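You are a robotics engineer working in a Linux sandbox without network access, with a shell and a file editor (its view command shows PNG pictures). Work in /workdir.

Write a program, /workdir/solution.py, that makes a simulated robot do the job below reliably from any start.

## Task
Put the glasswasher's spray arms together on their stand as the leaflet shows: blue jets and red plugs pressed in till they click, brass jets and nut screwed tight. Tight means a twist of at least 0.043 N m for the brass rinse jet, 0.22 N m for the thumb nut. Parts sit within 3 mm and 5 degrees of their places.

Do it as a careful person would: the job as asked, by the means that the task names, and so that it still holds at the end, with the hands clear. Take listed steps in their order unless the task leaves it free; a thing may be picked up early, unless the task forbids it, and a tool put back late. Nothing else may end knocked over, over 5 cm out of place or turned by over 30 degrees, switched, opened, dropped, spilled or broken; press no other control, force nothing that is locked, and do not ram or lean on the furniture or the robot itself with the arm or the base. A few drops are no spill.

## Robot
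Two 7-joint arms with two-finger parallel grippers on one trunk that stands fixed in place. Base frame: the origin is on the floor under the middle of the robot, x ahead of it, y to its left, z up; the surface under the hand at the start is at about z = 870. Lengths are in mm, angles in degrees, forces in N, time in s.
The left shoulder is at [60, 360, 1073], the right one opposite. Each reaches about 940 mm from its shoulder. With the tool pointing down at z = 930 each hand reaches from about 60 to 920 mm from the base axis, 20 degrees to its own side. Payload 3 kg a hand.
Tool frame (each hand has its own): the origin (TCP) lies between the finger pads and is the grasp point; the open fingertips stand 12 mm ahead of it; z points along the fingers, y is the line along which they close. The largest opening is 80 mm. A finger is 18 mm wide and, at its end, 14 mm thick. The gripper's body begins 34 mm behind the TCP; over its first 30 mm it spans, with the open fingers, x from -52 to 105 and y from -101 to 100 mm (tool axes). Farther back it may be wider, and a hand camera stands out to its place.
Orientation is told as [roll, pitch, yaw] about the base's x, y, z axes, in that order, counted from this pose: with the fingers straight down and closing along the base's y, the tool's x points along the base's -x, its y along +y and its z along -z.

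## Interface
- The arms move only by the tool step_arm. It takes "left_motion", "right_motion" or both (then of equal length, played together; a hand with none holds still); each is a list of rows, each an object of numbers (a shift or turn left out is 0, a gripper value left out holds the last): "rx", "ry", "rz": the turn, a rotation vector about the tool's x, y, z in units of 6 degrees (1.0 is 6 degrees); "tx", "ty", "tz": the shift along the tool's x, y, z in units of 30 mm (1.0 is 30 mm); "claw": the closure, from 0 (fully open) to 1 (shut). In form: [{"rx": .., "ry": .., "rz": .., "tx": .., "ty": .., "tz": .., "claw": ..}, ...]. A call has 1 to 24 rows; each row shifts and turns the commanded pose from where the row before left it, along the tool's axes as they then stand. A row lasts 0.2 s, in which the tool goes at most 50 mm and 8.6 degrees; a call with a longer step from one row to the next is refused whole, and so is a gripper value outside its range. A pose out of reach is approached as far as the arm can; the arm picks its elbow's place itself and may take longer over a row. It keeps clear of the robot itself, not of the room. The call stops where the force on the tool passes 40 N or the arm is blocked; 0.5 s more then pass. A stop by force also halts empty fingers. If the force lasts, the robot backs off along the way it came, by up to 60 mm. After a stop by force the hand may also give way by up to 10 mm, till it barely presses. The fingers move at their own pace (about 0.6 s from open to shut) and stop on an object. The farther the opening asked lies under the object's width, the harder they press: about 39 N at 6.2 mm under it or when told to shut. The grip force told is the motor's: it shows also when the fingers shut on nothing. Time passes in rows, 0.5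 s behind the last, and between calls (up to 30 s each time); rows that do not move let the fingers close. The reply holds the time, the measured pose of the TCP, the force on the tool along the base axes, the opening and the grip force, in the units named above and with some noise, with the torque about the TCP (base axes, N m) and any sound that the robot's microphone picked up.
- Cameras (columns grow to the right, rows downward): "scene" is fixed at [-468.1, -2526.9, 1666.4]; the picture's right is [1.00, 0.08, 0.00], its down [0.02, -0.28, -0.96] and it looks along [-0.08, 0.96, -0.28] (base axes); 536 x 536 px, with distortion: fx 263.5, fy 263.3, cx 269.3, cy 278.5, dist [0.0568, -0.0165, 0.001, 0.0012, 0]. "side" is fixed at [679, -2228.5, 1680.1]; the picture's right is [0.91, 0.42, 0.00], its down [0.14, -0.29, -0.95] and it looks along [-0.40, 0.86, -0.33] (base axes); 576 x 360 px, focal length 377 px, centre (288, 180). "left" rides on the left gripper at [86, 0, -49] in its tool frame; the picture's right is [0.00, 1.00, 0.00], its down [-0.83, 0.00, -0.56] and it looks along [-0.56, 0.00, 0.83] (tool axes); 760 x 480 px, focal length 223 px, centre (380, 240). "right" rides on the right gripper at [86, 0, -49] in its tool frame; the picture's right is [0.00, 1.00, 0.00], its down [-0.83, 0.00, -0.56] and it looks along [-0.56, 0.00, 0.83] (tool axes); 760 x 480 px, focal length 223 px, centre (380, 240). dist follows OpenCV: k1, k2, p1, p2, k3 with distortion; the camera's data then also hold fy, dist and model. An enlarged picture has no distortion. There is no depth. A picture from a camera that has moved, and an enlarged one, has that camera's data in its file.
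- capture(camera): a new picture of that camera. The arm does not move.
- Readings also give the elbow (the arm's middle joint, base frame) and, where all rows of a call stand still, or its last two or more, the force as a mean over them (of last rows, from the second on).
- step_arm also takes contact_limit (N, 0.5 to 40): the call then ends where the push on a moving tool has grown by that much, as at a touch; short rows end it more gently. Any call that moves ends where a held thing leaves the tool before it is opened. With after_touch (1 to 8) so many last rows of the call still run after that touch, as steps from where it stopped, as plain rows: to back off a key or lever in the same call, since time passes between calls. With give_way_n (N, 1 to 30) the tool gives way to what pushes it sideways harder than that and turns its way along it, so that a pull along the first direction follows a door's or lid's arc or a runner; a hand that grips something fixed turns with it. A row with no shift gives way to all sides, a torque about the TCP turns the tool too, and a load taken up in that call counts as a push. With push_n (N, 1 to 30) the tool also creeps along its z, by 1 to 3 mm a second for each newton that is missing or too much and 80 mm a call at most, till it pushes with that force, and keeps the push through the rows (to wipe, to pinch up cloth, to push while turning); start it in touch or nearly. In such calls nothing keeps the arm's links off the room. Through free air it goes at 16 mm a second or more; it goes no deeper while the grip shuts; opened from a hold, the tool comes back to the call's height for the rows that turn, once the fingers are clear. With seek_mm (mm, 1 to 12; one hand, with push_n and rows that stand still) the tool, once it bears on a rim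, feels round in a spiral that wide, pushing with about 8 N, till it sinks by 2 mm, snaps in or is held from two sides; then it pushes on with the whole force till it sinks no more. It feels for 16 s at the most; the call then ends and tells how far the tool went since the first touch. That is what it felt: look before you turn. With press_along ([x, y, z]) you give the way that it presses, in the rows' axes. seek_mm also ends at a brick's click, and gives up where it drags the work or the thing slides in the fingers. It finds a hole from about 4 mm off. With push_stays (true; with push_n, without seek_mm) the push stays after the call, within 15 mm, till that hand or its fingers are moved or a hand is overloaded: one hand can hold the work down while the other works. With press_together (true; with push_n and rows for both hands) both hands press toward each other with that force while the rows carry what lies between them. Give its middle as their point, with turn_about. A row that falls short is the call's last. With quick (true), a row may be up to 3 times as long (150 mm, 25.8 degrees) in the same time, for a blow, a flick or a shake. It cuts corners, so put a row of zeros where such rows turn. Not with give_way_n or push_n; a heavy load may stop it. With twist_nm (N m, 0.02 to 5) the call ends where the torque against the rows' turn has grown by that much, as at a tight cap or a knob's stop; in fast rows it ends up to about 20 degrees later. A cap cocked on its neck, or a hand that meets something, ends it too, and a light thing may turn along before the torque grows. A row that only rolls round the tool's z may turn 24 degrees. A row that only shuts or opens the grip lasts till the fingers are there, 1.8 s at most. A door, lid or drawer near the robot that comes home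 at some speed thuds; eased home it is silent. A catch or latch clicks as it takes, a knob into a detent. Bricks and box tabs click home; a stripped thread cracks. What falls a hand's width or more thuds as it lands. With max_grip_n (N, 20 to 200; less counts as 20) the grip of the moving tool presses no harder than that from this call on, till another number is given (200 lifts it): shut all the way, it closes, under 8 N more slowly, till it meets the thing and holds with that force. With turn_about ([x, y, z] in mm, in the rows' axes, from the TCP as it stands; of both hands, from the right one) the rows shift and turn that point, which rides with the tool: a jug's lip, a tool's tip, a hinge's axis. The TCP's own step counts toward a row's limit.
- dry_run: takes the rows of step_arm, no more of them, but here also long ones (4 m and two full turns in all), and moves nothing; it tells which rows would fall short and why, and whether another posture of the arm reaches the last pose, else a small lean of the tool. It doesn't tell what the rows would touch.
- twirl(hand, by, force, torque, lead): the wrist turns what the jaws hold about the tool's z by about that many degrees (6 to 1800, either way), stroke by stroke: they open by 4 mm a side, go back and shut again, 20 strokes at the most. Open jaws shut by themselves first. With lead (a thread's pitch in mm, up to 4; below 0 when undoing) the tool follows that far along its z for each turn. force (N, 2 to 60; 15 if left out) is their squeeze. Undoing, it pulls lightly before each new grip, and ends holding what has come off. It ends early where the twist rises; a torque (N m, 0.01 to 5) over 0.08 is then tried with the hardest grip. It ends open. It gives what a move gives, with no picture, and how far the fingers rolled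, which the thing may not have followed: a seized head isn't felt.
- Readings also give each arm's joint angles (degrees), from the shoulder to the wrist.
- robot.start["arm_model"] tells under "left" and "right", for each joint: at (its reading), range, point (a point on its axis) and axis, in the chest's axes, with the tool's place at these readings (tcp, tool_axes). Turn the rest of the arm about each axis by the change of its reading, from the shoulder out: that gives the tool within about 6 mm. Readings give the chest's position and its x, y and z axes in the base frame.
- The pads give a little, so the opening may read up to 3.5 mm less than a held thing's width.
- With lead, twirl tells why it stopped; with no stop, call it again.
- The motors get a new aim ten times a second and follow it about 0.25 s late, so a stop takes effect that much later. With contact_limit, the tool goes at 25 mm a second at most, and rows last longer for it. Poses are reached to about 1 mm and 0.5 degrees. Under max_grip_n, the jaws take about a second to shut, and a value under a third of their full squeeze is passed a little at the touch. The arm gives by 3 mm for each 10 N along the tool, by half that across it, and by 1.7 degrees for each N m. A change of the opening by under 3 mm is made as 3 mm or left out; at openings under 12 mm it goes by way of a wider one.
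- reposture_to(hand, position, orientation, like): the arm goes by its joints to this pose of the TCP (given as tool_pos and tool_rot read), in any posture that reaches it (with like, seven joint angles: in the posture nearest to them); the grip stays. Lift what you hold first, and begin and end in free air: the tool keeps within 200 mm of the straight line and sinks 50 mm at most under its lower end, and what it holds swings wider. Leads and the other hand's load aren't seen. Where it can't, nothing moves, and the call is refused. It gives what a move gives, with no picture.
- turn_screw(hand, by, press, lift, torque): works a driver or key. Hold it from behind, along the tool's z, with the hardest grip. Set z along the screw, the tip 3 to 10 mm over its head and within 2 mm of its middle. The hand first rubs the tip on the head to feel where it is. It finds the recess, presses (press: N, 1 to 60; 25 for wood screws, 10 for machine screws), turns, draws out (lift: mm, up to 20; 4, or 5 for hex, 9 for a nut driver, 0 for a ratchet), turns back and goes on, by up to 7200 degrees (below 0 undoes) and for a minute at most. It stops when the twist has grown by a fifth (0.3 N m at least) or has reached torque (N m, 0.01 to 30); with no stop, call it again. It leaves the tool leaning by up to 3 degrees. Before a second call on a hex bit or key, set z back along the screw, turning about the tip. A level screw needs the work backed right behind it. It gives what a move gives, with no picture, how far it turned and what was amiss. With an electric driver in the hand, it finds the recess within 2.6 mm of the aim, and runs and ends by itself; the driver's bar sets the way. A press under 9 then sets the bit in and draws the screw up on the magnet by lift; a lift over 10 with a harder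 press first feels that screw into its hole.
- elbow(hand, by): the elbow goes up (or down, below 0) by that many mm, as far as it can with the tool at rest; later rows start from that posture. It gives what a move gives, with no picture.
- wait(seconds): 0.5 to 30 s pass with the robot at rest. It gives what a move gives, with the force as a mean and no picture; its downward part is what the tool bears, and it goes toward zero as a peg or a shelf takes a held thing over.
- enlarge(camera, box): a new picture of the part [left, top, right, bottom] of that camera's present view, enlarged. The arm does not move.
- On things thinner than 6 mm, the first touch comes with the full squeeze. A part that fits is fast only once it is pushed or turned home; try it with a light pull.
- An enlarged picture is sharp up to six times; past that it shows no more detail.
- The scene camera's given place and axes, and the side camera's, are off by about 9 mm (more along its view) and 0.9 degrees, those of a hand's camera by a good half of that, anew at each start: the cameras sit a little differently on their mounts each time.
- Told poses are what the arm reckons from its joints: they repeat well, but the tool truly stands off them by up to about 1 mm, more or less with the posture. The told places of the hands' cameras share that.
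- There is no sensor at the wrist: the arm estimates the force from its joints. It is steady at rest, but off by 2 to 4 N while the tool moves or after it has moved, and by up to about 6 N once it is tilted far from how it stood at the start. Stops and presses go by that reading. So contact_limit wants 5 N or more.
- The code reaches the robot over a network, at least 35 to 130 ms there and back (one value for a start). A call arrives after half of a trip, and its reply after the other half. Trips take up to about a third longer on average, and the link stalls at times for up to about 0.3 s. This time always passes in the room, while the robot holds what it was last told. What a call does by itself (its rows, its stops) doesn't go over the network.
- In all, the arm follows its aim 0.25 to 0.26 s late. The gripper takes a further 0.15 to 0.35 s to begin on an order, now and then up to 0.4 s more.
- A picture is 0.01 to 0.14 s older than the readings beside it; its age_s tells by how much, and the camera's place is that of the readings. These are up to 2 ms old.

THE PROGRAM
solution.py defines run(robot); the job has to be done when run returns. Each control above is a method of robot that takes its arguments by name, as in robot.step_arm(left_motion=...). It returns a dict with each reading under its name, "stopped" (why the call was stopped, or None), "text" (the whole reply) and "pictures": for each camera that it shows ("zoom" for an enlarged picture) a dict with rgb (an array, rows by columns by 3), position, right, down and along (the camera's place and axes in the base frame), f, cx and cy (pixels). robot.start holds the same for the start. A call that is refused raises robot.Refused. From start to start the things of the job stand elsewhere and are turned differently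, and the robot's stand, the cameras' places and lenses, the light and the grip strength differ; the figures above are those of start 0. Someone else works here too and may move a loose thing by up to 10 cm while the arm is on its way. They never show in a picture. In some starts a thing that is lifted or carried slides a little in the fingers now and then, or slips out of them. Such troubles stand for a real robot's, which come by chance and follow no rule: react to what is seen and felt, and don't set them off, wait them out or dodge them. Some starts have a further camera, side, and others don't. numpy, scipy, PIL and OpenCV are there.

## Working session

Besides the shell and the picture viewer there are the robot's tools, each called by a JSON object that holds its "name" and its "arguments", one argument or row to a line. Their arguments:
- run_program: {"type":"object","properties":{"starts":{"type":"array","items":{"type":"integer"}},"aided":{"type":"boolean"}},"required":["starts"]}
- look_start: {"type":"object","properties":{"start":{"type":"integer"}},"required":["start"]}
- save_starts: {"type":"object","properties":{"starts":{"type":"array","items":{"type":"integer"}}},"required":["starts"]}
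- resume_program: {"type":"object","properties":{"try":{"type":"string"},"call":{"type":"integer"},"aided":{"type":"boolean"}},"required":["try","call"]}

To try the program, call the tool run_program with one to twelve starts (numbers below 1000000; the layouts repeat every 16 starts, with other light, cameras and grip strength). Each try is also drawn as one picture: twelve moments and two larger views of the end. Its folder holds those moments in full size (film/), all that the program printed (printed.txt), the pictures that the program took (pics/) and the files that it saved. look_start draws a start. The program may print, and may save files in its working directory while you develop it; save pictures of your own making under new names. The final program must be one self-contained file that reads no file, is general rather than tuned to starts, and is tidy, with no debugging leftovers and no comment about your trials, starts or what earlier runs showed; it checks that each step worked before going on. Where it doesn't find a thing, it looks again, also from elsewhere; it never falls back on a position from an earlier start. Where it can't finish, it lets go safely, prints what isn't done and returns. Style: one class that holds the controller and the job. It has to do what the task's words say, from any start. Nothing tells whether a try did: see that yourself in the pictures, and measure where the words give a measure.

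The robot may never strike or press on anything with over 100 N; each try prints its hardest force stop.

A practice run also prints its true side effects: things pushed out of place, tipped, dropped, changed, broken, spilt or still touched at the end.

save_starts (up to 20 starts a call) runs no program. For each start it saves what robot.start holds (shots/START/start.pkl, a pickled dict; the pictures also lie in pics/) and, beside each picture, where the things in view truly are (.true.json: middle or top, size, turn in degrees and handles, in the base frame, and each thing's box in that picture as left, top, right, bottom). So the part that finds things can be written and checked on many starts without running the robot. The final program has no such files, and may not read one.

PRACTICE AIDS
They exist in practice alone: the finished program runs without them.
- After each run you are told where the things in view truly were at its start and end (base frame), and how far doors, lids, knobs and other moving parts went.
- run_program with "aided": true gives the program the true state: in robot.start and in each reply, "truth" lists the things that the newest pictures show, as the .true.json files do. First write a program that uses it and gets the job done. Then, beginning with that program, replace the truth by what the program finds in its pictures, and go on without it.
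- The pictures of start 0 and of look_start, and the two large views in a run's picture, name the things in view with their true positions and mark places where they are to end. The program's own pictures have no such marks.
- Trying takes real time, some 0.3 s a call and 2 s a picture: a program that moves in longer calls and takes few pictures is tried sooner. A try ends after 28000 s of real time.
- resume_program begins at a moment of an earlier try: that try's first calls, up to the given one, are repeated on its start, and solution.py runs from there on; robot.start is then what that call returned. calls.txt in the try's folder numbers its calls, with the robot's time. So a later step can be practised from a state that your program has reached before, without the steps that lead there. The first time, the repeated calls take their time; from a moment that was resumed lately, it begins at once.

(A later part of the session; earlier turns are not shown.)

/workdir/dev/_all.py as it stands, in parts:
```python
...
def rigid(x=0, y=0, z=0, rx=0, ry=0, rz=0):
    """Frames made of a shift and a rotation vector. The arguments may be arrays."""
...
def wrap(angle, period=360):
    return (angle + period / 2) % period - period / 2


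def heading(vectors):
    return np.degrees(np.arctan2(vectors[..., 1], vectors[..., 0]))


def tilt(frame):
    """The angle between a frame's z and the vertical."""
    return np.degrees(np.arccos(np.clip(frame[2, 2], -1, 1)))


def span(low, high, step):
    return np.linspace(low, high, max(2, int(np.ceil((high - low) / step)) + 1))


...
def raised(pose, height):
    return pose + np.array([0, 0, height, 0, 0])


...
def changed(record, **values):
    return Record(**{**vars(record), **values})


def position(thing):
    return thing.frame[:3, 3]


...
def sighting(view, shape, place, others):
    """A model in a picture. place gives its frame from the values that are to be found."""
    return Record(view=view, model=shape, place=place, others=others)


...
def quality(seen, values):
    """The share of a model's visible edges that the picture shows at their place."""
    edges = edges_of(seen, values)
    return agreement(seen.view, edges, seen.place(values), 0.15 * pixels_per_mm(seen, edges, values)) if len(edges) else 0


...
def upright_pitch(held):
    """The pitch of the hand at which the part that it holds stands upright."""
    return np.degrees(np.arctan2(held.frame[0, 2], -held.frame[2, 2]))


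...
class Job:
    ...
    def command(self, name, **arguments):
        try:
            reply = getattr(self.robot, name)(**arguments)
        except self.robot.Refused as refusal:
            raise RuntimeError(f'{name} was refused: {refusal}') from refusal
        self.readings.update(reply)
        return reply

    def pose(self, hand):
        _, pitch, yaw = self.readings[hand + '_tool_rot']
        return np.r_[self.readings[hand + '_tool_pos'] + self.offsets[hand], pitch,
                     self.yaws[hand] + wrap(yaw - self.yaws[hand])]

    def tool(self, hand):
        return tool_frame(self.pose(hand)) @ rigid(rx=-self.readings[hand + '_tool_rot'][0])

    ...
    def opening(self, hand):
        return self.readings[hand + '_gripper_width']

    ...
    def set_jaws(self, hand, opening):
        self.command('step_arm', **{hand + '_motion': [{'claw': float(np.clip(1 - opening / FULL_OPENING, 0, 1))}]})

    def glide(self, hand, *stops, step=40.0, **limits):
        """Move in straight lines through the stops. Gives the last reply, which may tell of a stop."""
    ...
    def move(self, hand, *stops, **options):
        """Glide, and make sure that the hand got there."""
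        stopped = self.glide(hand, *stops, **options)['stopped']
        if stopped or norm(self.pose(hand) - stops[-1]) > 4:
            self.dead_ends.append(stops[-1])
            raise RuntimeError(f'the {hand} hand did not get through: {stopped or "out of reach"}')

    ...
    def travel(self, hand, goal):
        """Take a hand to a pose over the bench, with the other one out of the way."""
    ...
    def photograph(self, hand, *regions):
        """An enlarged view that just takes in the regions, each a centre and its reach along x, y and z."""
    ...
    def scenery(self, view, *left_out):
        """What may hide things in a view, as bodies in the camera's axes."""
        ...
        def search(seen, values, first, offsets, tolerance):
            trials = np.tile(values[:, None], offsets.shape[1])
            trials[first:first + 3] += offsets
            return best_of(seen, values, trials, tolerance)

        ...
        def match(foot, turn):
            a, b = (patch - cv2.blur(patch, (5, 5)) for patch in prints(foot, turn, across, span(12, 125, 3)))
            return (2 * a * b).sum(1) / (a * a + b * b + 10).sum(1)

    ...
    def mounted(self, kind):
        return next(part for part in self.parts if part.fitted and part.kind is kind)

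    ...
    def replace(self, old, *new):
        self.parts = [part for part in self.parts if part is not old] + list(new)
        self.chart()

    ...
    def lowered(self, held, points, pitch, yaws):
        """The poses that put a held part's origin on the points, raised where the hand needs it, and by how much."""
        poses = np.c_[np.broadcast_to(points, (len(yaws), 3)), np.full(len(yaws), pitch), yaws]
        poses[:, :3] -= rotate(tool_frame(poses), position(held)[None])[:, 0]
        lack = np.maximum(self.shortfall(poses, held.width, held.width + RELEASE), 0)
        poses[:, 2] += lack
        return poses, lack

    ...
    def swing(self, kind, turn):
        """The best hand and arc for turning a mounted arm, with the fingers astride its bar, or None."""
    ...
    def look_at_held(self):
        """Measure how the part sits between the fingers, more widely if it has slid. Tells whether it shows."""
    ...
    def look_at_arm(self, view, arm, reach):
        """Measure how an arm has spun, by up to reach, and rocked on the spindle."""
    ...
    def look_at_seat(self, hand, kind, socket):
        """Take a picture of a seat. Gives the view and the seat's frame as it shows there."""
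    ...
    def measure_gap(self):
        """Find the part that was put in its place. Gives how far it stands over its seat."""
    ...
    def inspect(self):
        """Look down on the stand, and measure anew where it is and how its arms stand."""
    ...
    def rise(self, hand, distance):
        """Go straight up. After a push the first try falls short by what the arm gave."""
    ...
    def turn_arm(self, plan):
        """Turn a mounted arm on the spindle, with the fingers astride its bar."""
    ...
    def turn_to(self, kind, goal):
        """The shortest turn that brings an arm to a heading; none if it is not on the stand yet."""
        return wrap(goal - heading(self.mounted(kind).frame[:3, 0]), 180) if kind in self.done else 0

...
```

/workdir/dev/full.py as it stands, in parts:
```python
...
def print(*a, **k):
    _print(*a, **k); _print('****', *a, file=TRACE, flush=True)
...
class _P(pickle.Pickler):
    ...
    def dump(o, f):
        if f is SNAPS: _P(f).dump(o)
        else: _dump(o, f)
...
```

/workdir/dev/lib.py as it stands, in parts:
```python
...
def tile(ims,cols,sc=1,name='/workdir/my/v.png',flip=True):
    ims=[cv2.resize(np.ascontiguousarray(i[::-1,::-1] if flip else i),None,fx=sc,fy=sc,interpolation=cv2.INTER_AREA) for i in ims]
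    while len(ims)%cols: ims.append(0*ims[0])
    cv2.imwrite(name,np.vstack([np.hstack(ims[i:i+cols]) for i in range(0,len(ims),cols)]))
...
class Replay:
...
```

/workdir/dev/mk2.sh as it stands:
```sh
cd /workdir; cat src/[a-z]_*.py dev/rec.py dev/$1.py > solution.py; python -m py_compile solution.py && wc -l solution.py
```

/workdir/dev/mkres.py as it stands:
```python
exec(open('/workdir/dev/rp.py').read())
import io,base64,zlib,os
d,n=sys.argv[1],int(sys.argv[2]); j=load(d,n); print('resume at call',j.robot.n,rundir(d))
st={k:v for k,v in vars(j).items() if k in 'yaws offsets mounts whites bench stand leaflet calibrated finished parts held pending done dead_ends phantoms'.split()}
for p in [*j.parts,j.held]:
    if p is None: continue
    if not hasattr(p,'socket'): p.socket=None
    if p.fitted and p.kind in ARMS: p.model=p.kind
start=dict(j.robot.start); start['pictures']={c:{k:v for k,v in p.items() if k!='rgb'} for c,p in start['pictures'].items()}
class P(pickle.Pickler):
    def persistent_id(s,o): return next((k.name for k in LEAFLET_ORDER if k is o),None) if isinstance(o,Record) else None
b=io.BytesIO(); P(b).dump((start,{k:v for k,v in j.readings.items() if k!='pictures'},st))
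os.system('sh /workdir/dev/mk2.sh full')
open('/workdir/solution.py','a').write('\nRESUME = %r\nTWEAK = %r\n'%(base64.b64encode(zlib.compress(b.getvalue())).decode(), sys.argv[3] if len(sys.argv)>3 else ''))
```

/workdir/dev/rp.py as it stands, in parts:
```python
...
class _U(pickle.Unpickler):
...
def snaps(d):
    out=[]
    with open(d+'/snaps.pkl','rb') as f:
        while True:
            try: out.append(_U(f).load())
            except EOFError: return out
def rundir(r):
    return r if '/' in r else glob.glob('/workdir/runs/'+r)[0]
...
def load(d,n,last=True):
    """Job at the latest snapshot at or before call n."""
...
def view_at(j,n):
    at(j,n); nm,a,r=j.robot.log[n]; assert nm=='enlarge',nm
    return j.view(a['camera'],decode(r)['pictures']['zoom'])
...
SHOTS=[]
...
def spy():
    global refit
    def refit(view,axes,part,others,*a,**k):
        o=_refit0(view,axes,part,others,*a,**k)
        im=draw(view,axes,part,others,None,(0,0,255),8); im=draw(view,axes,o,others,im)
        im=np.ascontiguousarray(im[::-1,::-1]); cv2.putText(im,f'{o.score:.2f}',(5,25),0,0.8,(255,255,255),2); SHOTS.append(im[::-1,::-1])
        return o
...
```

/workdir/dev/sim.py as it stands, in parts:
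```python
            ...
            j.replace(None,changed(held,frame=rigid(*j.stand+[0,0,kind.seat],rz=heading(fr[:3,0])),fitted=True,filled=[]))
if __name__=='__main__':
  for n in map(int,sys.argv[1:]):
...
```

View /workdir/my/v.png

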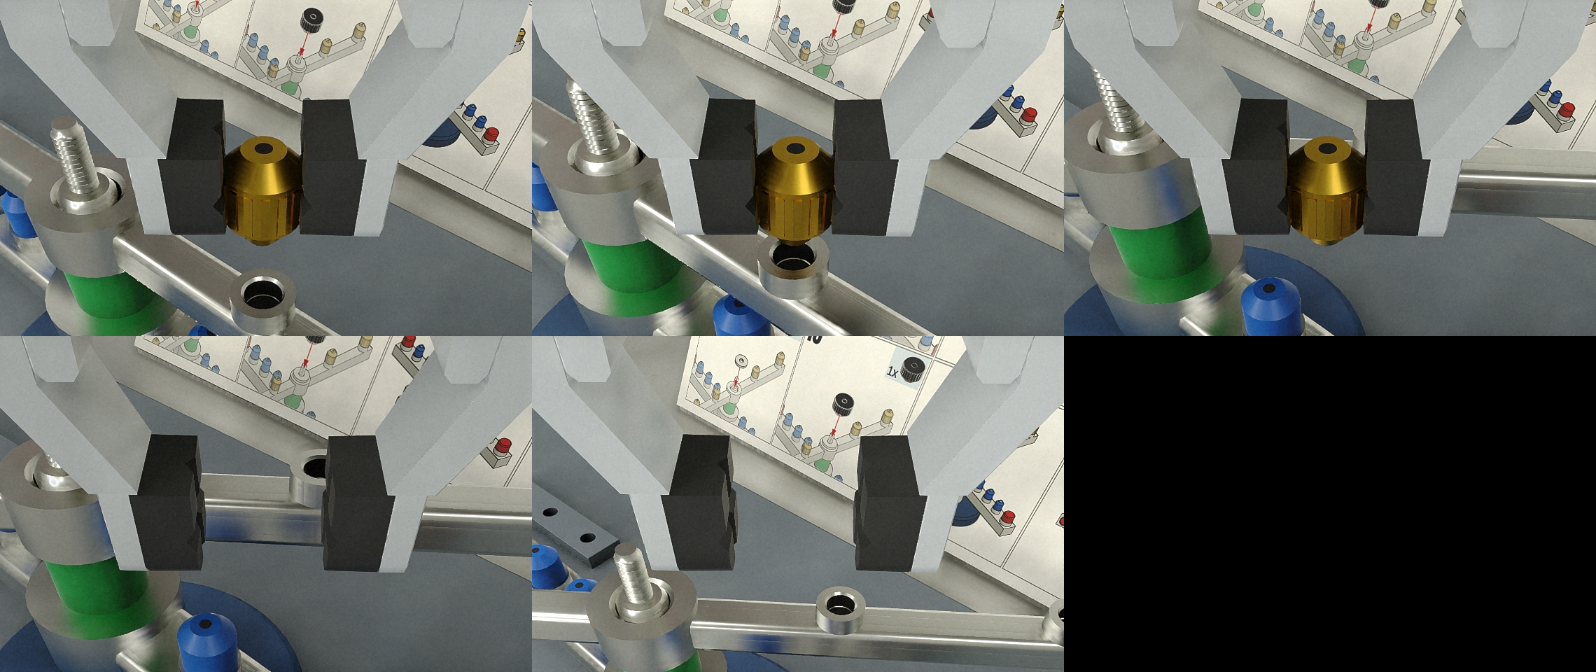

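```bash
cd /workdir && export OMP_NUM_THREADS=1 && cat > dev/exp1.py <<'EOF'
def experiment(j):
    rng=np.random.default_rng(1); held=j.held; hand=held.hand; kind=held.kind; arm=j.mounted(NARROW_ARM)
    def truth():
        return [(k['yaw'],k['tilt']) for k in (j.readings.get('truth') or []) if 'narrow' in k['name']]
    for i in range(90):
        socket=(-62,-132)[i//3%2]; variant=('now','fast','deep')[i%3]
        h0=heading(arm.frame[:3,0]); yaw=np.array([np.clip(h0-50,10,70)])
        (pose,),_=j.lowered(held,j.seat(kind,socket)[:3,3]+[0,0,3],0,yaw)
        j.move(hand,raised(j.pose(hand),max(pose[2]+18.5-j.pose(hand)[2],0)),raised(pose,18.5))
        seat=j.look_at_seat(hand,kind,socket)[1]; h0=heading(arm.frame[:3,0]); t0=tilt(arm.frame)
        if i%6==0: j.look_at_held()
        off=rng.uniform(-1,1,2)*0.9
        aim=seat[:3,3]+[0,0,3]+seat[:3,0]*off[0]+seat[:3,1]*off[1]
        (goal,),_=j.lowered(held,aim,upright_pitch(held),yaw)
        j.move(hand,raised(goal,18.5),raised(goal,7.5))
        E0=inv(seat)@j.tool(hand)@held.frame
        if variant=='now': j.glide(hand,goal,step=1.5,contact_limit=9)
        elif variant=='deep': j.glide(hand,raised(goal,-2.5),step=1.5,contact_limit=9)
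        else: j.glide(hand,raised(goal,-0.5),step=9)
        E=inv(seat)@j.tool(hand)@held.frame; tr=truth(); f=j.readings[hand+'_force']
        view=j.photograph(hand,(seat[:3,3],(40,40,15)))
        try: j.look_at_arm(view,arm,45); s=LAST[0]
        except RuntimeError: s=0
        E2=inv(j.seat(kind,socket))@j.tool(hand)@held.frame
        print(i,j.robot.n,socket,variant,f'h{h0:.1f}/{t0:.1f} pre',E0[:3,3].round(1),'end',E[:3,3].round(1),f'dh {wrap(heading(arm.frame[:3,0])-h0,180):.1f} t{tilt(arm.frame):.1f} s{s:.2f} rel',E2[:3,3].round(1),tr,f)
        j.rise(hand,18)
        if abs(wrap(heading(arm.frame[:3,0])-h0,180))>4 or s==0 or abs(heading(arm.frame[:3,0])-90)>12:
            j.inspect()
            if abs(heading(arm.frame[:3,0])-90)>12:
                print('far off', heading(arm.frame[:3,0]))
                keep=j.held; plan=None
                S=dict(SIDES); o=j.rate
                j.rate=lambda h,p,hv: (o(h,p,hv)[0], o(h,p,hv)[1]+(np.inf if h==hand else 0))
                plan=j.swing(NARROW_ARM,j.turn_to(NARROW_ARM,90)); j.rate=o
                j.turn_arm(plan); j.inspect()
            j.travel(hand,raised(pose,30))
j.run=lambda: experiment(j)
EOF
python dev/mkres.py 023_start18 499 "exec(r'''$(cat dev/exp1.py)''',{**globals(),'j':j})" && python -m py_compile solution.py
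```

```text
1859 solution.py
resume at call 495 /workdir/runs/023_start18
```

{"name": "resume_program", "arguments": {
  "try": "023_start18",
  "call": 499,
  "aided": true
}}

```text
start 18: the program ran to its end; ended at 899 s after 9 calls; force stops 0; side effects: arm rinser is still touched; picture: runs/025_start18/film.png
truly, at the start (base frame, mm): thrust ring middle [660.0, -150.0, 891.0], turned -90.0 degrees; wide wash arm middle [790.0, 155.0, 889.0], turned -90.0 degrees; spacer sleeve middle [644.0, -207.0, 889.0], turned -23.0 degrees; narrow rinse arm middle [790.0, -205.0, 887.0], turned -90.0 degrees; spindle washer middle [660.0, -275.0, 888.0], turned -90.0 degrees; push-in jet middle [627.0, 264.0, 885.0], turned 174.0 degrees; push-in jet middle [695.0, 200.0, 885.0], turned -161.0 degrees; push-in jet middle [697.0, 100.0, 885.0], turned 56.0 degrees; push-in jet middle [619.0, 133.0, 885.0], turned 111.0 degrees; push-in jet middle [579.0, 160.0, 885.0], turned -76.0 degrees; push-in jet middle [744.0, -17.0, 885.0], turned -121.0 degrees; flush plug middle [665.0, 275.0, 889.0], turned -90.0 degrees; flush plug middle [720.0, 275.0, 889.0], turned -90.0 degrees; brass rinse jet middle [750.0, -258.0, 885.0], turned 162.0 degrees; brass rinse jet middle [738.0, -158.0, 885.0], turned 30.0 degrees; brass rinse jet middle [720.0, -270.0, 891.0], turned -90.0 degrees
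truly, at the end (base frame, mm): thrust ring middle [655.0, -24.0, 922.0], turned -80.0 degrees; wide wash arm middle [655.0, -24.0, 937.0], turned -91.0 degrees; spacer sleeve middle [655.0, -25.0, 959.0], turned -31.0 degrees; narrow rinse arm middle [657.0, -26.0, 997.0], turned -92.0 degrees; spindle washer middle [660.0, -275.0, 888.0], turned -90.0 degrees; push-in jet middle [656.0, 22.0, 953.0], turned 0.0 degrees; push-in jet middle [652.0, -130.0, 953.0], turned -179.0 degrees; push-in jet middle [654.0, -70.0, 953.0], turned -81.0 degrees; push-in jet middle [658.0, 82.0, 953.0], turned 125.0 degrees; push-in jet middle [653.0, -100.0, 953.0], turned -164.0 degrees; push-in jet middle [657.0, 52.0, 953.0], turned 126.0 degrees; flush plug middle [652.0, -161.0, 951.0], turned -122.0 degrees; flush plug middle [659.0, 113.0, 951.0], turned -117.0 degrees; brass rinse jet middle [748.0, -264.0, 886.0], turned -107.0 degrees; brass rinse jet middle [655.0, -88.0, 1014.0], turned -70.0 degrees; brass rinse jet middle [585.0, -316.0, 886.0], turned -90.0 degrees
0 6 -62 now h90.1/0.1 pre [-0.5  0.7 10.3] end [0.1 0.5 4. ] dh -0.7 t0.6 s0.64 rel [ 0.1 -0.1  3.7] [(-91.0, 0)] [0.3, -1.3, 0.3]
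Traceback (most recent call last):
  File "solution.py", line 1857, in run
    try: j.run()
         ~~~~~^^
  File "<string>", line 37, in <lambda>
  File "<string>", line 10, in experiment
  File "solution.py", line 1793, in g
    o = f(*a, **k)
  File "solution.py", line 1424, in look_at_seat
    self.look_at_arm(view, self.mounted(kind.arm), 8)
    ~~~~~~~~~~~~~~~~^^^^^^^^^^^^^^^^^^^^^^^^^^^^^^^^^
  File "solution.py", line 1417, in look_at_arm
    raise RuntimeError(f'the {arm.kind.name} is not as it was')
RuntimeError: the narrow arm is not as it was
time 899.1 real 20 calls 9
```

```bash
cd /workdir && export OMP_NUM_THREADS=1 && python - <<'EOF'
s=open('dev/exp1.py').read()
s=s.replace("        j.rise(hand,18)\n","""        base=j.pose(hand); caught=0
        for turn in range(4):
            p=j.pose(hand); j.glide(hand,p+[0,0,1,0,45 if turn==0 else 0]); j.glide(hand,raised(j.pose(hand),7))
            k=[k for k in j.readings['truth'] if 'narrow' in k['name']][0]
            if k['centre'][2]<981 and k['tilt']<2: break
            caught+=1
            j.glide(hand,np.r_[base[:3],j.pose(hand)[3:]]); j.command('twirl',hand=hand,by=-200,force=15,lead=-1.25); j.set_jaws(hand,0)
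        if caught: print('   still caught',caught,j.opening(hand))
        j.rise(hand,10)
""")
s=s.replace("print(i,j.robot.n","say(i,j.robot.n").replace("print('   still","say('   still").replace("print('far","say('far")
s="def say(*a): _print(*a,file=TRACE,flush=True)\n"+s
open('dev/exp1.py','w').write(s)
EOF
python dev/mkres.py 023_start18 499 "exec(r'''$(cat dev/exp1.py)''',globals()|{'j':j})" && python -m py_compile solution.py
```

```text
1859 solution.py
resume at call 495 /workdir/runs/023_start18
```

{"name": "resume_program", "arguments": {
  "try": "023_start18",
  "call": 499,
  "aided": true
}}

```text
start 18: the program ran to its end; ended at 1021 s after 39 calls; force stops 0; side effects: none; picture: runs/026_start18/film.png
truly, at the start (base frame, mm): thrust ring middle [660.0, -150.0, 891.0], turned -90.0 degrees; wide wash arm middle [790.0, 155.0, 889.0], turned -90.0 degrees; spacer sleeve middle [644.0, -207.0, 889.0], turned -23.0 degrees; narrow rinse arm middle [790.0, -205.0, 887.0], turned -90.0 degrees; spindle washer middle [660.0, -275.0, 888.0], turned -90.0 degrees; push-in jet middle [627.0, 264.0, 885.0], turned 174.0 degrees; push-in jet middle [695.0, 200.0, 885.0], turned -161.0 degrees; push-in jet middle [697.0, 100.0, 885.0], turned 56.0 degrees; push-in jet middle [619.0, 133.0, 885.0], turned 111.0 degrees; push-in jet middle [579.0, 160.0, 885.0], turned -76.0 degrees; push-in jet middle [744.0, -17.0, 885.0], turned -121.0 degrees; flush plug middle [665.0, 275.0, 889.0], turned -90.0 degrees; flush plug middle [720.0, 275.0, 889.0], turned -90.0 degrees; brass rinse jet middle [750.0, -258.0, 885.0], turned 162.0 degrees; brass rinse jet middle [738.0, -158.0, 885.0], turned 30.0 degrees; brass rinse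 jet middle [720.0, -270.0, 891.0], turned -90.0 degrees
truly, at the end (base frame, mm): thrust ring middle [655.0, -25.0, 922.0], turned -80.0 degrees; wide wash arm middle [655.0, -25.0, 937.0], turned -91.0 degrees; spacer sleeve middle [655.0, -25.0, 959.0], turned -35.0 degrees; narrow rinse arm middle [655.0, -25.0, 979.0], turned -120.0 degrees; spindle washer middle [660.0, -275.0, 888.0], turned -90.0 degrees; push-in jet middle [656.0, 21.0, 953.0], turned 0.0 degrees; push-in jet middle [652.0, -130.0, 953.0], turned -179.0 degrees; push-in jet middle [654.0, -70.0, 953.0], turned -81.0 degrees; push-in jet middle [657.0, 81.0, 953.0], turned 125.0 degrees; push-in jet middle [653.0, -100.0, 953.0], turned -164.0 degrees; push-in jet middle [657.0, 51.0, 953.0], turned 126.0 degrees; flush plug middle [651.0, -161.0, 951.0], turned -122.0 degrees; flush plug middle [658.0, 112.0, 951.0], turned -117.0 degrees; brass rinse jet middle [748.0, -264.0, 886.0], turned -107.0 degrees; brass rinse jet middle [741.0, -164.0, 886.0], turned -62.0 degrees; brass rinse jet middle [625.0, -79.0, 997.0], turned -139.0 degrees
Traceback (most recent call last):
  File "solution.py", line 1857, in run
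    try: j.run()
         ~~~~~^^
  File "<string>", line 46, in <lambda>
  File "<string>", line 11, in experiment
  File "solution.py", line 1793, in g
    o = f(*a, **k)
  File "solution.py", line 1424, in look_at_seat
    self.look_at_arm(view, self.mounted(kind.arm), 8)
    ~~~~~~~~~~~~~~~~^^^^^^^^^^^^^^^^^^^^^^^^^^^^^^^^^
  File "solution.py", line 1417, in look_at_arm
    raise RuntimeError(f'the {arm.kind.name} is not as it was')
RuntimeError: the narrow arm is not as it was
time 1020.4 real 348 calls 39
```

```bash
cd /workdir; grep -v '^\[' runs/026_start18/trace.txt | cut -c1-150
```

```text
0 6 -62 now h90.0/0.1 pre [-0.2  0.7 10.4] end [-0.3  0.3  4. ] dh -0.2 t0.7 s0.65 rel [ 0.1 -0.1  3.7] [(-90.0, 1)] [0.6, -1.3, 0.4]
   still caught 3 13.5
1 29 -62 fast h95.9/0.2 pre [-0.7  0.7  9.9] end [-1.2  1.4  4.2] dh -0.1 t4.7 s0.64 rel [-0.4  0.7  7.7] [(-84.0, 5)] [-0.1, -1.3, 3.2]
   still caught 1 0.0
**** time 1020.4 real 348 calls 39
```

```bash
cd /workdir && export OMP_NUM_THREADS=1 && cat > dev/u23.py <<'EOF'
exec(open('/workdir/dev/rp.py').read())
spy()
for n in (583,590):
    j=load('023_start17',n-1); v=view_at(j,n); arm=j.mounted(NARROW_ARM); print(heading(arm.frame[:3,0]))
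    j.look_at_arm(v,arm,8); print(heading(arm.frame[:3,0]),tilt(arm.frame))
tile(SHOTS,2)
EOF
python dev/u23.py
```

```text
91.02468833365415
90.61262537073556 0.188259569302526
90.83854220825272
90.28198333476726 3.8233103367054926
```

View /workdir/my/v.png

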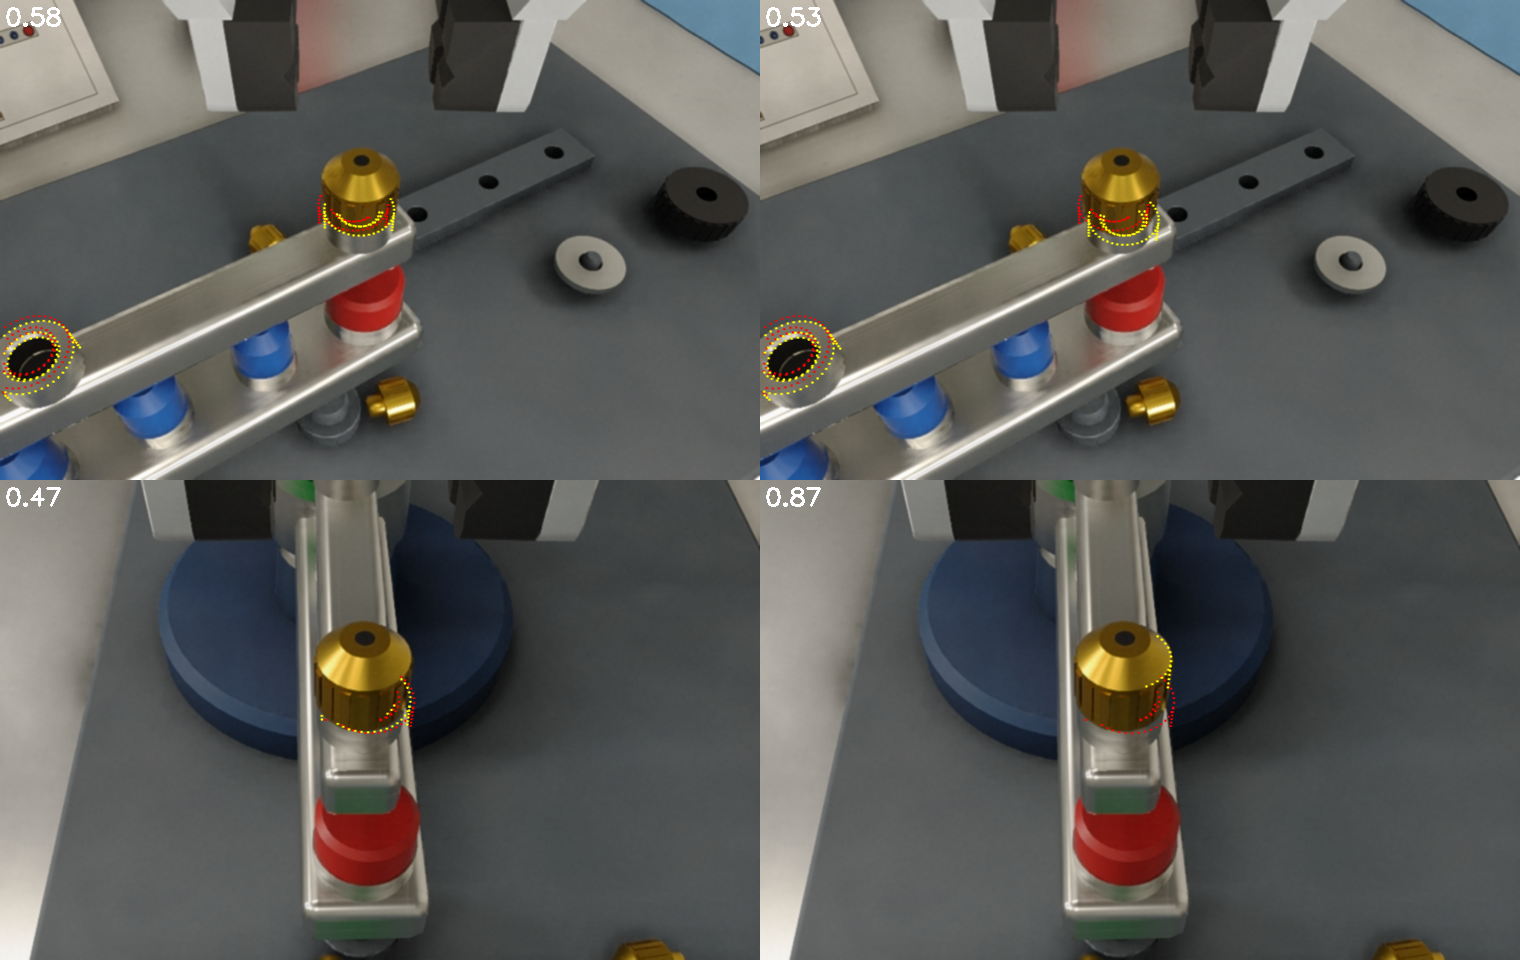

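```bash
cd /workdir && export OMP_NUM_THREADS=1 && cat > dev/u24.py <<'EOF'
# collect the states at every look_at_seat with a socket
exec(open('/workdir/dev/rp.py').read())
import re,io,copy
class P(pickle.Pickler):
    def persistent_id(s,o): return next((k.name for k in LEAFLET_ORDER if k is o),None) if isinstance(o,Record) else None
import os; os.makedirs('/workdir/my/seats',exist_ok=True)
for run in sys.argv[1:]:
    d=rundir(run); S=snaps(d); rp=Replay(d); tr=open(d+'/trace.txt').read().split('\n'); out=[]
    for i,l in enumerate(tr):
        m=re.match(r'\[(\d+) \d+s\]   seat \[([^\]]*)\] t(\S+) h(\S+) s(\S+)',l)
        if not m: continue
        p=[float(x) for x in m[2].split(',')]
        if norm(p[:2])<20: continue
        n=int(m[1]); st=[s for s in S if s[0]<n][-1][1]
        phase='in' if ' IN ' in tr[i-1] else 'after' if (' press ' in tr[i-1] or ' screw ' in tr[i-1]) else 'before'
        g=re.search(r'gap (\S+)',tr[i+1]); prev=[x for x in tr[max(i-8,0):i] if ' seat ' in x]
        rd={}
        for nm,a,r in rp.log[:n+1]:
            if nm!='refused': rd.update({k:v for k,v in r.items() if k!='pictures'})
        sock=float(re.search(r' IN (\S+)',[x for x in tr[:i] if ' IN ' in x][-1])[1])
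        out.append(dict(run=run,n=n,phase=phase,gap=g and float(g[1]),h=float(m[4]),t=float(m[3]),s=float(m[5]),st=st,rd=rd,pic=rp.log[n][2]['pictures']['zoom'],hand=rp.log[n][1]['camera'],socket=sock,
                        hprev=float(re.search(r' h(\S+)',prev[-1])[1]) if phase=='after' else None))
    start={**rp.start,'pictures':{c:{**p,'rgb':p['rgb'][::40,::40]} for c,p in rp.start['pictures'].items()}}
    with open(f'/workdir/my/seats/{run}.pkl','wb') as f: P(f).dump((start,out))
    print(run,len(out))
EOF
python dev/u24.py 023_start17 023_start18 023_start19 023_start28 023_start29 023_start30 023_start31; du -sh my/seats; df -h /workdir | tail -1
```

```text
023_start17 44
023_start18 40
023_start19 36
023_start28 39
023_start29 36
023_start30 36
023_start31 36
735M	my/seats
/dev/vda        252G  9.7G   72G  12% /
```

```bash
cd /workdir && export OMP_NUM_THREADS=1 && cat > dev/u25.py <<'EOF'
exec(open('/workdir/dev/rp.py').read())
def bar_lines(kind,inset,step=3):
    (x0,y0,z0),(x1,y1,z1)=kind.blocks[1]
    xs=span(x0+12,x1-4,step)
    return np.array([(s*x,y,z,1,0,0) for s in (1,-1) for x in xs for y in (y0+inset,y1-inset) for z in (z0+inset,z1-inset)])
def with_bar(arm,inset,step):
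    b=arm.kind.blocks+np.array([[0,1,1],[0,-1,-1]])*(inset+0.1)
    return changed(arm.model,lines=bar_lines(arm.kind,inset,step),blocks=b)
def cases(runs):
    for run in runs:
        start,out=_U(open(f'/workdir/my/seats/{run}.pkl','rb')).load()
        j=Job(Record(start=start))
        for c in out:
            vars(j).update(c['st']); j.readings.update(c['rd']); j.parts=[changed(p) for p in j.parts]
            if j.pending: j.pending=next(p for p in j.parts if p.fitted and p.kind is j.pending.kind)
            c['view']=j.view(c['hand'],{**c['pic'],'rgb':cv2.imdecode(c['pic']['rgb'],1)})
            yield j,c
if __name__=='__main__':
  res=[]
  for j,c in cases(sys.argv[2:]):
    part=j.pending or j.held; kind=part.kind; arm=j.mounted(kind.arm); f0=arm.frame; m0=arm.model; row=[]; p0=part.frame
    if c['hprev'] is not None: f0=rigid(*position(arm),rz=c['hprev'])
    for inset,step in ((None,0),(0.6,3),(0.6,1.5),(0.3,3)):
        arm.frame=f0; arm.model=m0 if inset is None else with_bar(changed(arm,model=m0),inset,step); part.frame=p0
        sc=[0]; _t=track
        try:
            j.photograph=lambda *a: c['view']
            if j.pending: g=j.measure_gap()
            else: j.look_at_arm(c['view'],arm,8); g=np.nan
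        except RuntimeError: g=99
        s=quality(sighting(c['view'],arm.model,lambda v: c['view'].room@arm.frame,j.scenery(c['view'],arm)),0)
        row.append((heading(arm.frame[:3,0]),tilt(arm.frame),g,s,*j.seat(kind,c['socket'])[:3,3]))
    res.append((c['run'],c['n'],c['phase'],kind.name,c['socket'],row))
  pickle.dump(res,open(sys.argv[1],'wb'))
EOF
(python dev/u25.py my/r1.pkl 023_start17 023_start18 023_start19 & python dev/u25.py my/r2.pkl 023_start28 023_start29 023_start30 023_start31; wait); cat > dev/u26.py <<'EOF'
import pickle,numpy as np
np.set_printoptions(precision=2,suppress=True,linewidth=170)
R=pickle.load(open('/workdir/my/r1.pkl','rb'))+pickle.load(open('/workdir/my/r2.pkl','rb'))
for name in ('blue jet','red plug','brass jet'):
    for ph in ('in','before','after'):
        A=np.array([r[5] for r in R if r[3]==name and r[2]==ph]); ok=A[:,0,2]!=99
        print(name,ph,len(A),'gap mean',np.median(A[ok,:,2],0),'sd',A[ok,:,2].std(0),'score',A[:,:,3].mean(0),'min',A[:,:,3].min(0),'shift',np.median(np.linalg.norm(A[:,:,4:6]-A[:,:1,4:6],axis=2),0))
for r in R:
    A=np.array(r[5])
    if np.linalg.norm(A[:,4:6]-A[:1,4:6],axis=1).max()>0.8 or r[2]=='after' and abs(A[:,2]).max()>0.5: print(r[:5],'h',A[:,0],'t',A[:,1],'gap',A[:,2],'s',A[:,3])
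EOF
python dev/u26.py
```

```text
blue jet in 42 gap mean [nan nan nan nan] sd [nan nan nan nan] score [0.63 0.57 0.54 0.55] min [0.54 0.47 0.44 0.47] shift [0.   0.15 0.29 0.05]
blue jet before 42 gap mean [1.09 1.11 1.19 1.09] sd [0.24 0.26 0.28 0.25] score [0.66 0.59 0.57 0.58] min [0.6  0.53 0.51 0.51] shift [0.   0.07 0.35 0.03]
blue jet after 42 gap mean [-0.05 -0.04 -0.02 -0.07] sd [0.19 0.2  0.19 0.2 ] score [0.64 0.59 0.56 0.58] min [0.56 0.53 0.51 0.52] shift [0.   0.04 0.13 0.03]
red plug in 15 gap mean [nan nan nan nan] sd [nan nan nan nan] score [0.68 0.63 0.61 0.61] min [0.62 0.57 0.55 0.51] shift [0.   0.19 0.72 0.16]
red plug before 15 gap mean [1.17 1.13 1.13 1.12] sd [0.2  0.23 0.26 0.26] score [0.69 0.65 0.64 0.64] min [0.66 0.61 0.57 0.59] shift [0.   0.36 0.57 0.58]
red plug after 15 gap mean [-0.26 -0.33 -0.31 -0.4 ] sd [0.46 0.52 0.57 0.55] score [0.7  0.65 0.64 0.63] min [0.66 0.6  0.57 0.58] shift [0.   0.45 0.45 0.53]
brass jet in 30 gap mean [nan nan nan nan] sd [nan nan nan nan] score [0.6  0.52 0.49 0.49] min [0.5  0.43 0.33 0.36] shift [0.   0.13 0.23 0.17]
brass jet before 36 gap mean [3.57 3.62 3.62 3.57] sd [ 1.27 17.16 17.17  1.27] score [0.66 0.58 0.57 0.56] min [0.56 0.5  0.48 0.47] shift [0.   0.13 0.31 0.11]
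brass jet after 30 gap mean [-0.12 -0.13 -0.02 -0.14] sd [0.16 0.43 0.72 0.38] score [0.67 0.58 0.55 0.54] min [0.52 0.51 0.4  0.46] shift [0.   0.17 0.6  0.22]
('023_start17', 155, 'in', 'blue jet', -45.5) h [89.15 89.15 89.52 89.15] t [0.28 0.35 1.61 0.28] gap [nan nan nan nan] s [0.63 0.54 0.49 0.52]
('023_start17', 197, 'before', 'blue jet', 75.5) h [90.6  90.26 90.21 90.31] t [0.27 0.99 1.03 1.49] gap [1.26 1.64 1.74 1.64] s [0.65 0.54 0.53 0.51]
('023_start17', 272, 'before', 'blue jet', -75.5) h [89.79 89.95 90.24 89.8 ] t [0.19 0.23 0.95 0.22] gap [1.37 1.46 1.53 1.4 ] s [0.68 0.57 0.54 0.59]
('023_start17', 312, 'in', 'blue jet', -105.5) h [90.12 90.06 90.44 90.12] t [0.16 0.17 1.75 0.09] gap [nan nan nan nan] s [0.66 0.55 0.52 0.53]
('023_start17', 322, 'before', 'blue jet', -105.5) h [89.95 89.94 90.17 89.93] t [0.16 0.19 1.83 0.16] gap [1.08 1.06 1.03 1.07] s [0.69 0.6  0.58 0.61]
('023_start17', 343, 'in', 'red plug', 136.0) h [90.09 90.   90.05 90.  ] t [0.33 0.67 1.86 0.4 ] gap [nan nan nan nan] s [0.68 0.61 0.55 0.58]
('023_start17', 383, 'before', 'red plug', -136.0) h [90.2  90.36 90.32 90.44] t [0.48 1.33 1.42 2.01] gap [1.17 1.13 1.13 1.03] s [0.69 0.7  0.7  0.67]
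('023_start17', 392, 'after', 'red plug', -136.0) h [91.72 91.82 91.77 91.93] t [0.28 1.44 1.59 1.77] gap [-0.25 -0.34 -0.32 -0.41] s [0.7  0.69 0.71 0.68]
('023_start17', 515, 'after', 'brass jet', -132.0) h [90.85 90.88 91.25 90.94] t [0.79 0.95 3.69 0.45] gap [99. 99. 99. 99.] s [0.64 0.57 0.5  0.53]
('023_start17', 522, 'before', 'brass jet', -132.0) h [90.89 91.14 91.89 91.19] t [0.48 3.74 3.47 5.22] gap [99. 99. 99. 99.] s [0.61 0.58 0.59 0.56]
('023_start17', 564, 'in', 'brass jet', -132.0) h [91.02 90.91 91.13 91.02] t [0.09 0.26 2.42 0.12] gap [nan nan nan nan] s [0.58 0.52 0.55 0.48]
('023_start17', 583, 'after', 'brass jet', -132.0) h [90.61 90.73 91.15 91.25] t [0.18 3.27 3.01 3.44] gap [-0.06 -0.17  0.53  0.05] s [0.7  0.6  0.59 0.55]
('023_start17', 590, 'before', 'brass jet', -132.0) h [90.28 90.58 91.18 90.71] t [3.82 2.96 0.81 0.48] gap [99.   99.   -0.49 -0.21] s [0.87 0.64 0.55 0.64]
('023_start17', 597, 'before', 'brass jet', -132.0) h [90.43 90.77 90.68 90.8 ] t [0.62 2.57 1.14 3.61] gap [ 0.07 -0.18 -1.05  0.02] s [0.69 0.63 0.48 0.61]
('023_start18', 373, 'in', 'blue jet', -105.5) h [88.71 88.81 89.01 88.77] t [0.33 1.21 1.14 0.45] gap [nan nan nan nan] s [0.65 0.57 0.52 0.57]
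('023_start18', 405, 'in', 'red plug', 136.0) h [89.08 88.84 88.84 89.  ] t [0.55 1.69 2.21 0.75] gap [nan nan nan nan] s [0.7  0.62 0.59 0.58]
('023_start18', 414, 'before', 'red plug', 136.0) h [88.96 88.65 88.6  88.89] t [0.11 1.26 1.58 0.18] gap [1.24 1.16 1.11 1.23] s [0.72 0.61 0.58 0.61]
('023_start18', 445, 'before', 'red plug', -136.0) h [88.68 88.79 88.73 88.92] t [0.27 1.23 1.36 1.87] gap [1.36 1.27 1.23 1.07] s [0.73 0.68 0.68 0.68]
('023_start18', 514, 'before', 'brass jet', -62.0) h [98.06 98.68 98.86 98.74] t [0.19 0.35 0.42 0.32] gap [99. 99. 99. 99.] s [0.58 0.53 0.52 0.49]
('023_start18', 623, 'after', 'brass jet', 132.0) h [96.42 96.41 95.86 96.33] t [0.33 0.34 2.37 0.4 ] gap [-0.2  -0.21 -0.44 -0.24] s [0.67 0.56 0.54 0.55]
('023_start18', 661, 'before', 'brass jet', -132.0) h [96.45 96.56 96.59 96.6 ] t [0.23 2.54 2.69 3.32] gap [3.62 3.78 3.81 3.87] s [0.7  0.64 0.64 0.61]
('023_start18', 670, 'after', 'brass jet', -132.0) h [94.84 95.32 95.27 95.16] t [0.34 1.08 2.   0.29] gap [-0.21 -0.84 -0.4  -0.69] s [0.73 0.63 0.62 0.55]
('023_start19', 273, 'in', 'blue jet', -105.5) h [92.51 92.63 92.95 92.55] t [0.15 0.62 1.27 0.21] gap [nan nan nan nan] s [0.6  0.53 0.49 0.53]
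('023_start19', 283, 'before', 'blue jet', -105.5) h [92.64 93.1  93.03 92.72] t [0.27 1.02 1.39 0.29] gap [1.06 1.1  1.13 1.06] s [0.65 0.55 0.55 0.59]
('023_start19', 291, 'after', 'blue jet', -105.5) h [92.75 92.72 92.95 92.75] t [0.2  0.16 1.52 0.2 ] gap [0.1  0.08 0.   0.1 ] s [0.64 0.58 0.57 0.58]
('023_start19', 314, 'before', 'blue jet', 75.5) h [92.29 92.17 92.09 92.4 ] t [0.28 1.07 1.56 0.33] gap [1.54 1.66 1.76 1.52] s [0.65 0.57 0.56 0.58]
('023_start19', 395, 'after', 'red plug', 136.0) h [90.99 90.91 91.1  90.88] t [0.19 0.89 1.3  0.7 ] gap [-0.45 -0.48 -0.43 -0.5 ] s [0.7  0.63 0.59 0.6 ]
('023_start19', 426, 'after', 'red plug', -136.0) h [91.15 91.23 91.24 91.27] t [0.6  1.4  1.38 2.23] gap [-0.4  -0.48 -0.46 -0.51] s [0.69 0.69 0.68 0.67]
('023_start28', 177, 'in', 'blue jet', 75.5) h [89.15 89.15 89.05 89.15] t [0.11 0.08 1.01 0.02] gap [nan nan nan nan] s [0.62 0.55 0.52 0.54]
('023_start28', 187, 'before', 'blue jet', 75.5) h [89.08 89.09 88.85 89.08] t [0.1  0.11 1.77 0.12] gap [1.09 1.07 1.14 1.07] s [0.68 0.62 0.57 0.61]
('023_start28', 231, 'before', 'blue jet', 105.5) h [89.09 89.02 88.8  89.08] t [0.11 0.32 1.11 0.12] gap [1.15 1.15 1.15 1.17] s [0.68 0.61 0.58 0.62]
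('023_start28', 239, 'after', 'blue jet', 105.5) h [88.64 88.62 88.4  88.64] t [0.03 0.09 1.55 0.05] gap [0.17 0.17 0.16 0.17] s [0.67 0.61 0.59 0.61]
('023_start28', 371, 'in', 'red plug', 136.0) h [89.44 89.44 89.28 89.42] t [0.33 0.32 1.98 0.34] gap [nan nan nan nan] s [0.69 0.62 0.62 0.62]
('023_start28', 386, 'before', 'red plug', 136.0) h [89.29 89.01 88.73 89.06] t [0.51 1.57 2.53 1.59] gap [1.01 1.18 1.08 1.21] s [0.66 0.63 0.63 0.59]
('023_start28', 436, 'after', 'red plug', -136.0) h [89.51 89.49 89.37 89.42] t [0.47 0.55 1.37 0.69] gap [1.43 1.58 1.77 1.62] s [0.71 0.66 0.65 0.65]
('023_start28', 522, 'after', 'brass jet', -62.0) h [89.18 89.77 90.55 89.88] t [0.16 3.42 3.48 4.35] gap [-0.04  0.88  2.48  1.12] s [0.74 0.59 0.46 0.55]
('023_start28', 568, 'after', 'brass jet', 132.0) h [89.51 89.52 89.22 89.55] t [0.25 2.02 3.18 1.85] gap [0.07 0.16 0.48 0.13] s [0.75 0.66 0.64 0.61]
('023_start28', 598, 'in', 'brass jet', -132.0) h [89.12 89.27 89.43 89.48] t [0.78 2.95 2.28 3.86] gap [nan nan nan nan] s [0.63 0.52 0.44 0.36]
('023_start28', 617, 'after', 'brass jet', -132.0) h [89.48 89.84 89.48 89.65] t [0.59 0.69 0.53 0.29] gap [-0.25 -0.6  -0.31 -0.39] s [0.6  0.53 0.48 0.52]
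('023_start29', 193, 'in', 'blue jet', 105.5) h [88.61 88.39 88.69 88.54] t [0.14 0.53 2.27 0.21] gap [nan nan nan nan] s [0.6  0.53 0.52 0.5 ]
('023_start29', 384, 'before', 'red plug', 136.0) h [88.86 88.7  88.72 88.61] t [0.51 1.4  1.46 2.  ] gap [0.79 0.64 0.63 0.55] s [0.67 0.66 0.68 0.66]
('023_start29', 392, 'after', 'red plug', 136.0) h [89.21 89.04 88.98 88.93] t [0.32 1.43 1.51 2.12] gap [-0.42 -0.47 -0.51 -0.6 ] s [0.67 0.64 0.66 0.63]
('023_start29', 422, 'after', 'red plug', -136.0) h [89.34 89.19 89.12 89.18] t [0.43 0.72 1.4  1.13] gap [0.24 0.46 0.59 0.53] s [0.72 0.67 0.64 0.66]
('023_start29', 488, 'after', 'brass jet', -62.0) h [90.74 91.39 91.17 91.38] t [0.28 3.18 3.37 4.37] gap [0.07 0.88 0.48 0.91] s [0.68 0.52 0.56 0.5 ]
('023_start29', 539, 'after', 'brass jet', 132.0) h [91.54 91.11 91.1  91.17] t [0.43 1.05 1.76 0.36] gap [-0.2  -0.49 -0.36 -0.57] s [0.69 0.63 0.61 0.55]
('023_start29', 588, 'after', 'brass jet', -132.0) h [90.92 91.35 91.28 90.9 ] t [0.29 1.05 1.67 0.32] gap [-0.3  -0.96 -0.88 -0.27] s [0.66 0.57 0.55 0.54]
('023_start30', 266, 'after', 'blue jet', 105.5) h [89.62 89.54 89.44 89.62] t [0.1  0.44 0.74 0.12] gap [0.26 0.29 0.21 0.27] s [0.64 0.58 0.56 0.58]
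('023_start30', 299, 'in', 'blue jet', -75.5) h [89.77 90.03 90.01 89.84] t [0.24 1.32 1.42 0.39] gap [nan nan nan nan] s [0.54 0.48 0.5  0.47]
('023_start30', 319, 'after', 'blue jet', -75.5) h [89.94 89.94 90.19 89.92] t [0.2  0.23 1.89 0.19] gap [-0.36 -0.38 -0.18 -0.4 ] s [0.63 0.58 0.56 0.57]
('023_start30', 366, 'in', 'blue jet', -105.5) h [89.95 89.98 89.72 89.94] t [0.31 0.34 1.85 0.41] gap [nan nan nan nan] s [0.73 0.61 0.63 0.62]
('023_start30', 377, 'before', 'blue jet', -105.5) h [90.14 90.18 90.24 90.13] t [0.06 0.08 1.68 0.07] gap [0.83 0.88 0.84 0.8 ] s [0.61 0.58 0.59 0.56]
('023_start30', 385, 'after', 'blue jet', -105.5) h [90.5  90.53 90.61 90.5 ] t [0.03 0.04 0.66 0.05] gap [-0.55 -0.55 -0.53 -0.54] s [0.65 0.6  0.59 0.58]
('023_start30', 398, 'in', 'red plug', 136.0) h [90.31 90.07 90.17 90.24] t [0.41 1.44 1.64 0.5 ] gap [nan nan nan nan] s [0.64 0.6  0.58 0.51]
('023_start30', 428, 'in', 'red plug', -136.0) h [90.84 91.04 90.98 90.91] t [0.26 0.75 1.65 0.32] gap [nan nan nan nan] s [0.64 0.58 0.58 0.56]
('023_start30', 437, 'before', 'red plug', -136.0) h [90.72 90.74 90.73 90.86] t [0.55 1.26 1.29 1.87] gap [1.05 1.03 1.11 0.95] s [0.68 0.68 0.66 0.67]
('023_start30', 591, 'in', 'brass jet', -132.0) h [91.59 91.58 91.87 91.52] t [0.16 0.45 2.32 0.21] gap [nan nan nan nan] s [0.52 0.46 0.5  0.43]
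('023_start30', 601, 'before', 'brass jet', -132.0) h [91.56 91.57 91.81 91.6 ] t [0.13 0.13 1.65 0.03] gap [3.43 3.39 3.19 3.41] s [0.69 0.6  0.59 0.57]
('023_start30', 610, 'after', 'brass jet', -132.0) h [92.34 92.7  92.45 92.51] t [0.12 1.21 2.09 0.52] gap [-0.34 -0.91 -0.67 -0.6 ] s [0.66 0.6  0.58 0.53]
('023_start30', 661, 'after', 'brass jet', 62.0) h [90.32 90.31 88.72 90.25] t [0.32 0.28 2.44 0.5 ] gap [0.11 0.08 2.09 0.08] s [0.67 0.55 0.4  0.53]
('023_start31', 386, 'in', 'red plug', 136.0) h [91.18 90.98 91.02 91.03] t [0.52 1.28 1.43 0.98] gap [nan nan nan nan] s [0.67 0.63 0.59 0.56]
('023_start31', 395, 'before', 'red plug', 136.0) h [91.33 90.98 90.98 90.91] t [0.41 1.12 1.28 1.64] gap [1.31 1.13 1.06 1.01] s [0.71 0.64 0.61 0.6 ]
('023_start31', 416, 'in', 'red plug', -136.0) h [91.38 91.52 91.61 91.42] t [0.32 0.64 1.29 0.37] gap [nan nan nan nan] s [0.62 0.57 0.55 0.54]
('023_start31', 434, 'after', 'red plug', -136.0) h [91.45 91.55 91.51 91.65] t [0.64 1.54 1.7  2.28] gap [-0.29 -0.33 -0.31 -0.4 ] s [0.7  0.65 0.65 0.64]
('023_start31', 538, 'before', 'brass jet', 132.0) h [89.87 89.88 89.39 89.83] t [0.27 0.23 1.59 0.18] gap [3.35 3.38 3.12 3.33] s [0.67 0.57 0.54 0.57]
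('023_start31', 546, 'after', 'brass jet', 132.0) h [89.73 89.76 89.13 89.72] t [0.16 0.2  0.48 0.15] gap [-0.16 -0.15 -1.14 -0.16] s [0.68 0.6  0.58 0.59]
('023_start31', 645, 'after', 'brass jet', 62.0) h [85.3  86.3  86.32 85.01] t [0.57 0.38 0.07 0.56] gap [-0.23  0.03  0.03 -0.38] s [0.52 0.56 0.59 0.5 ]
```

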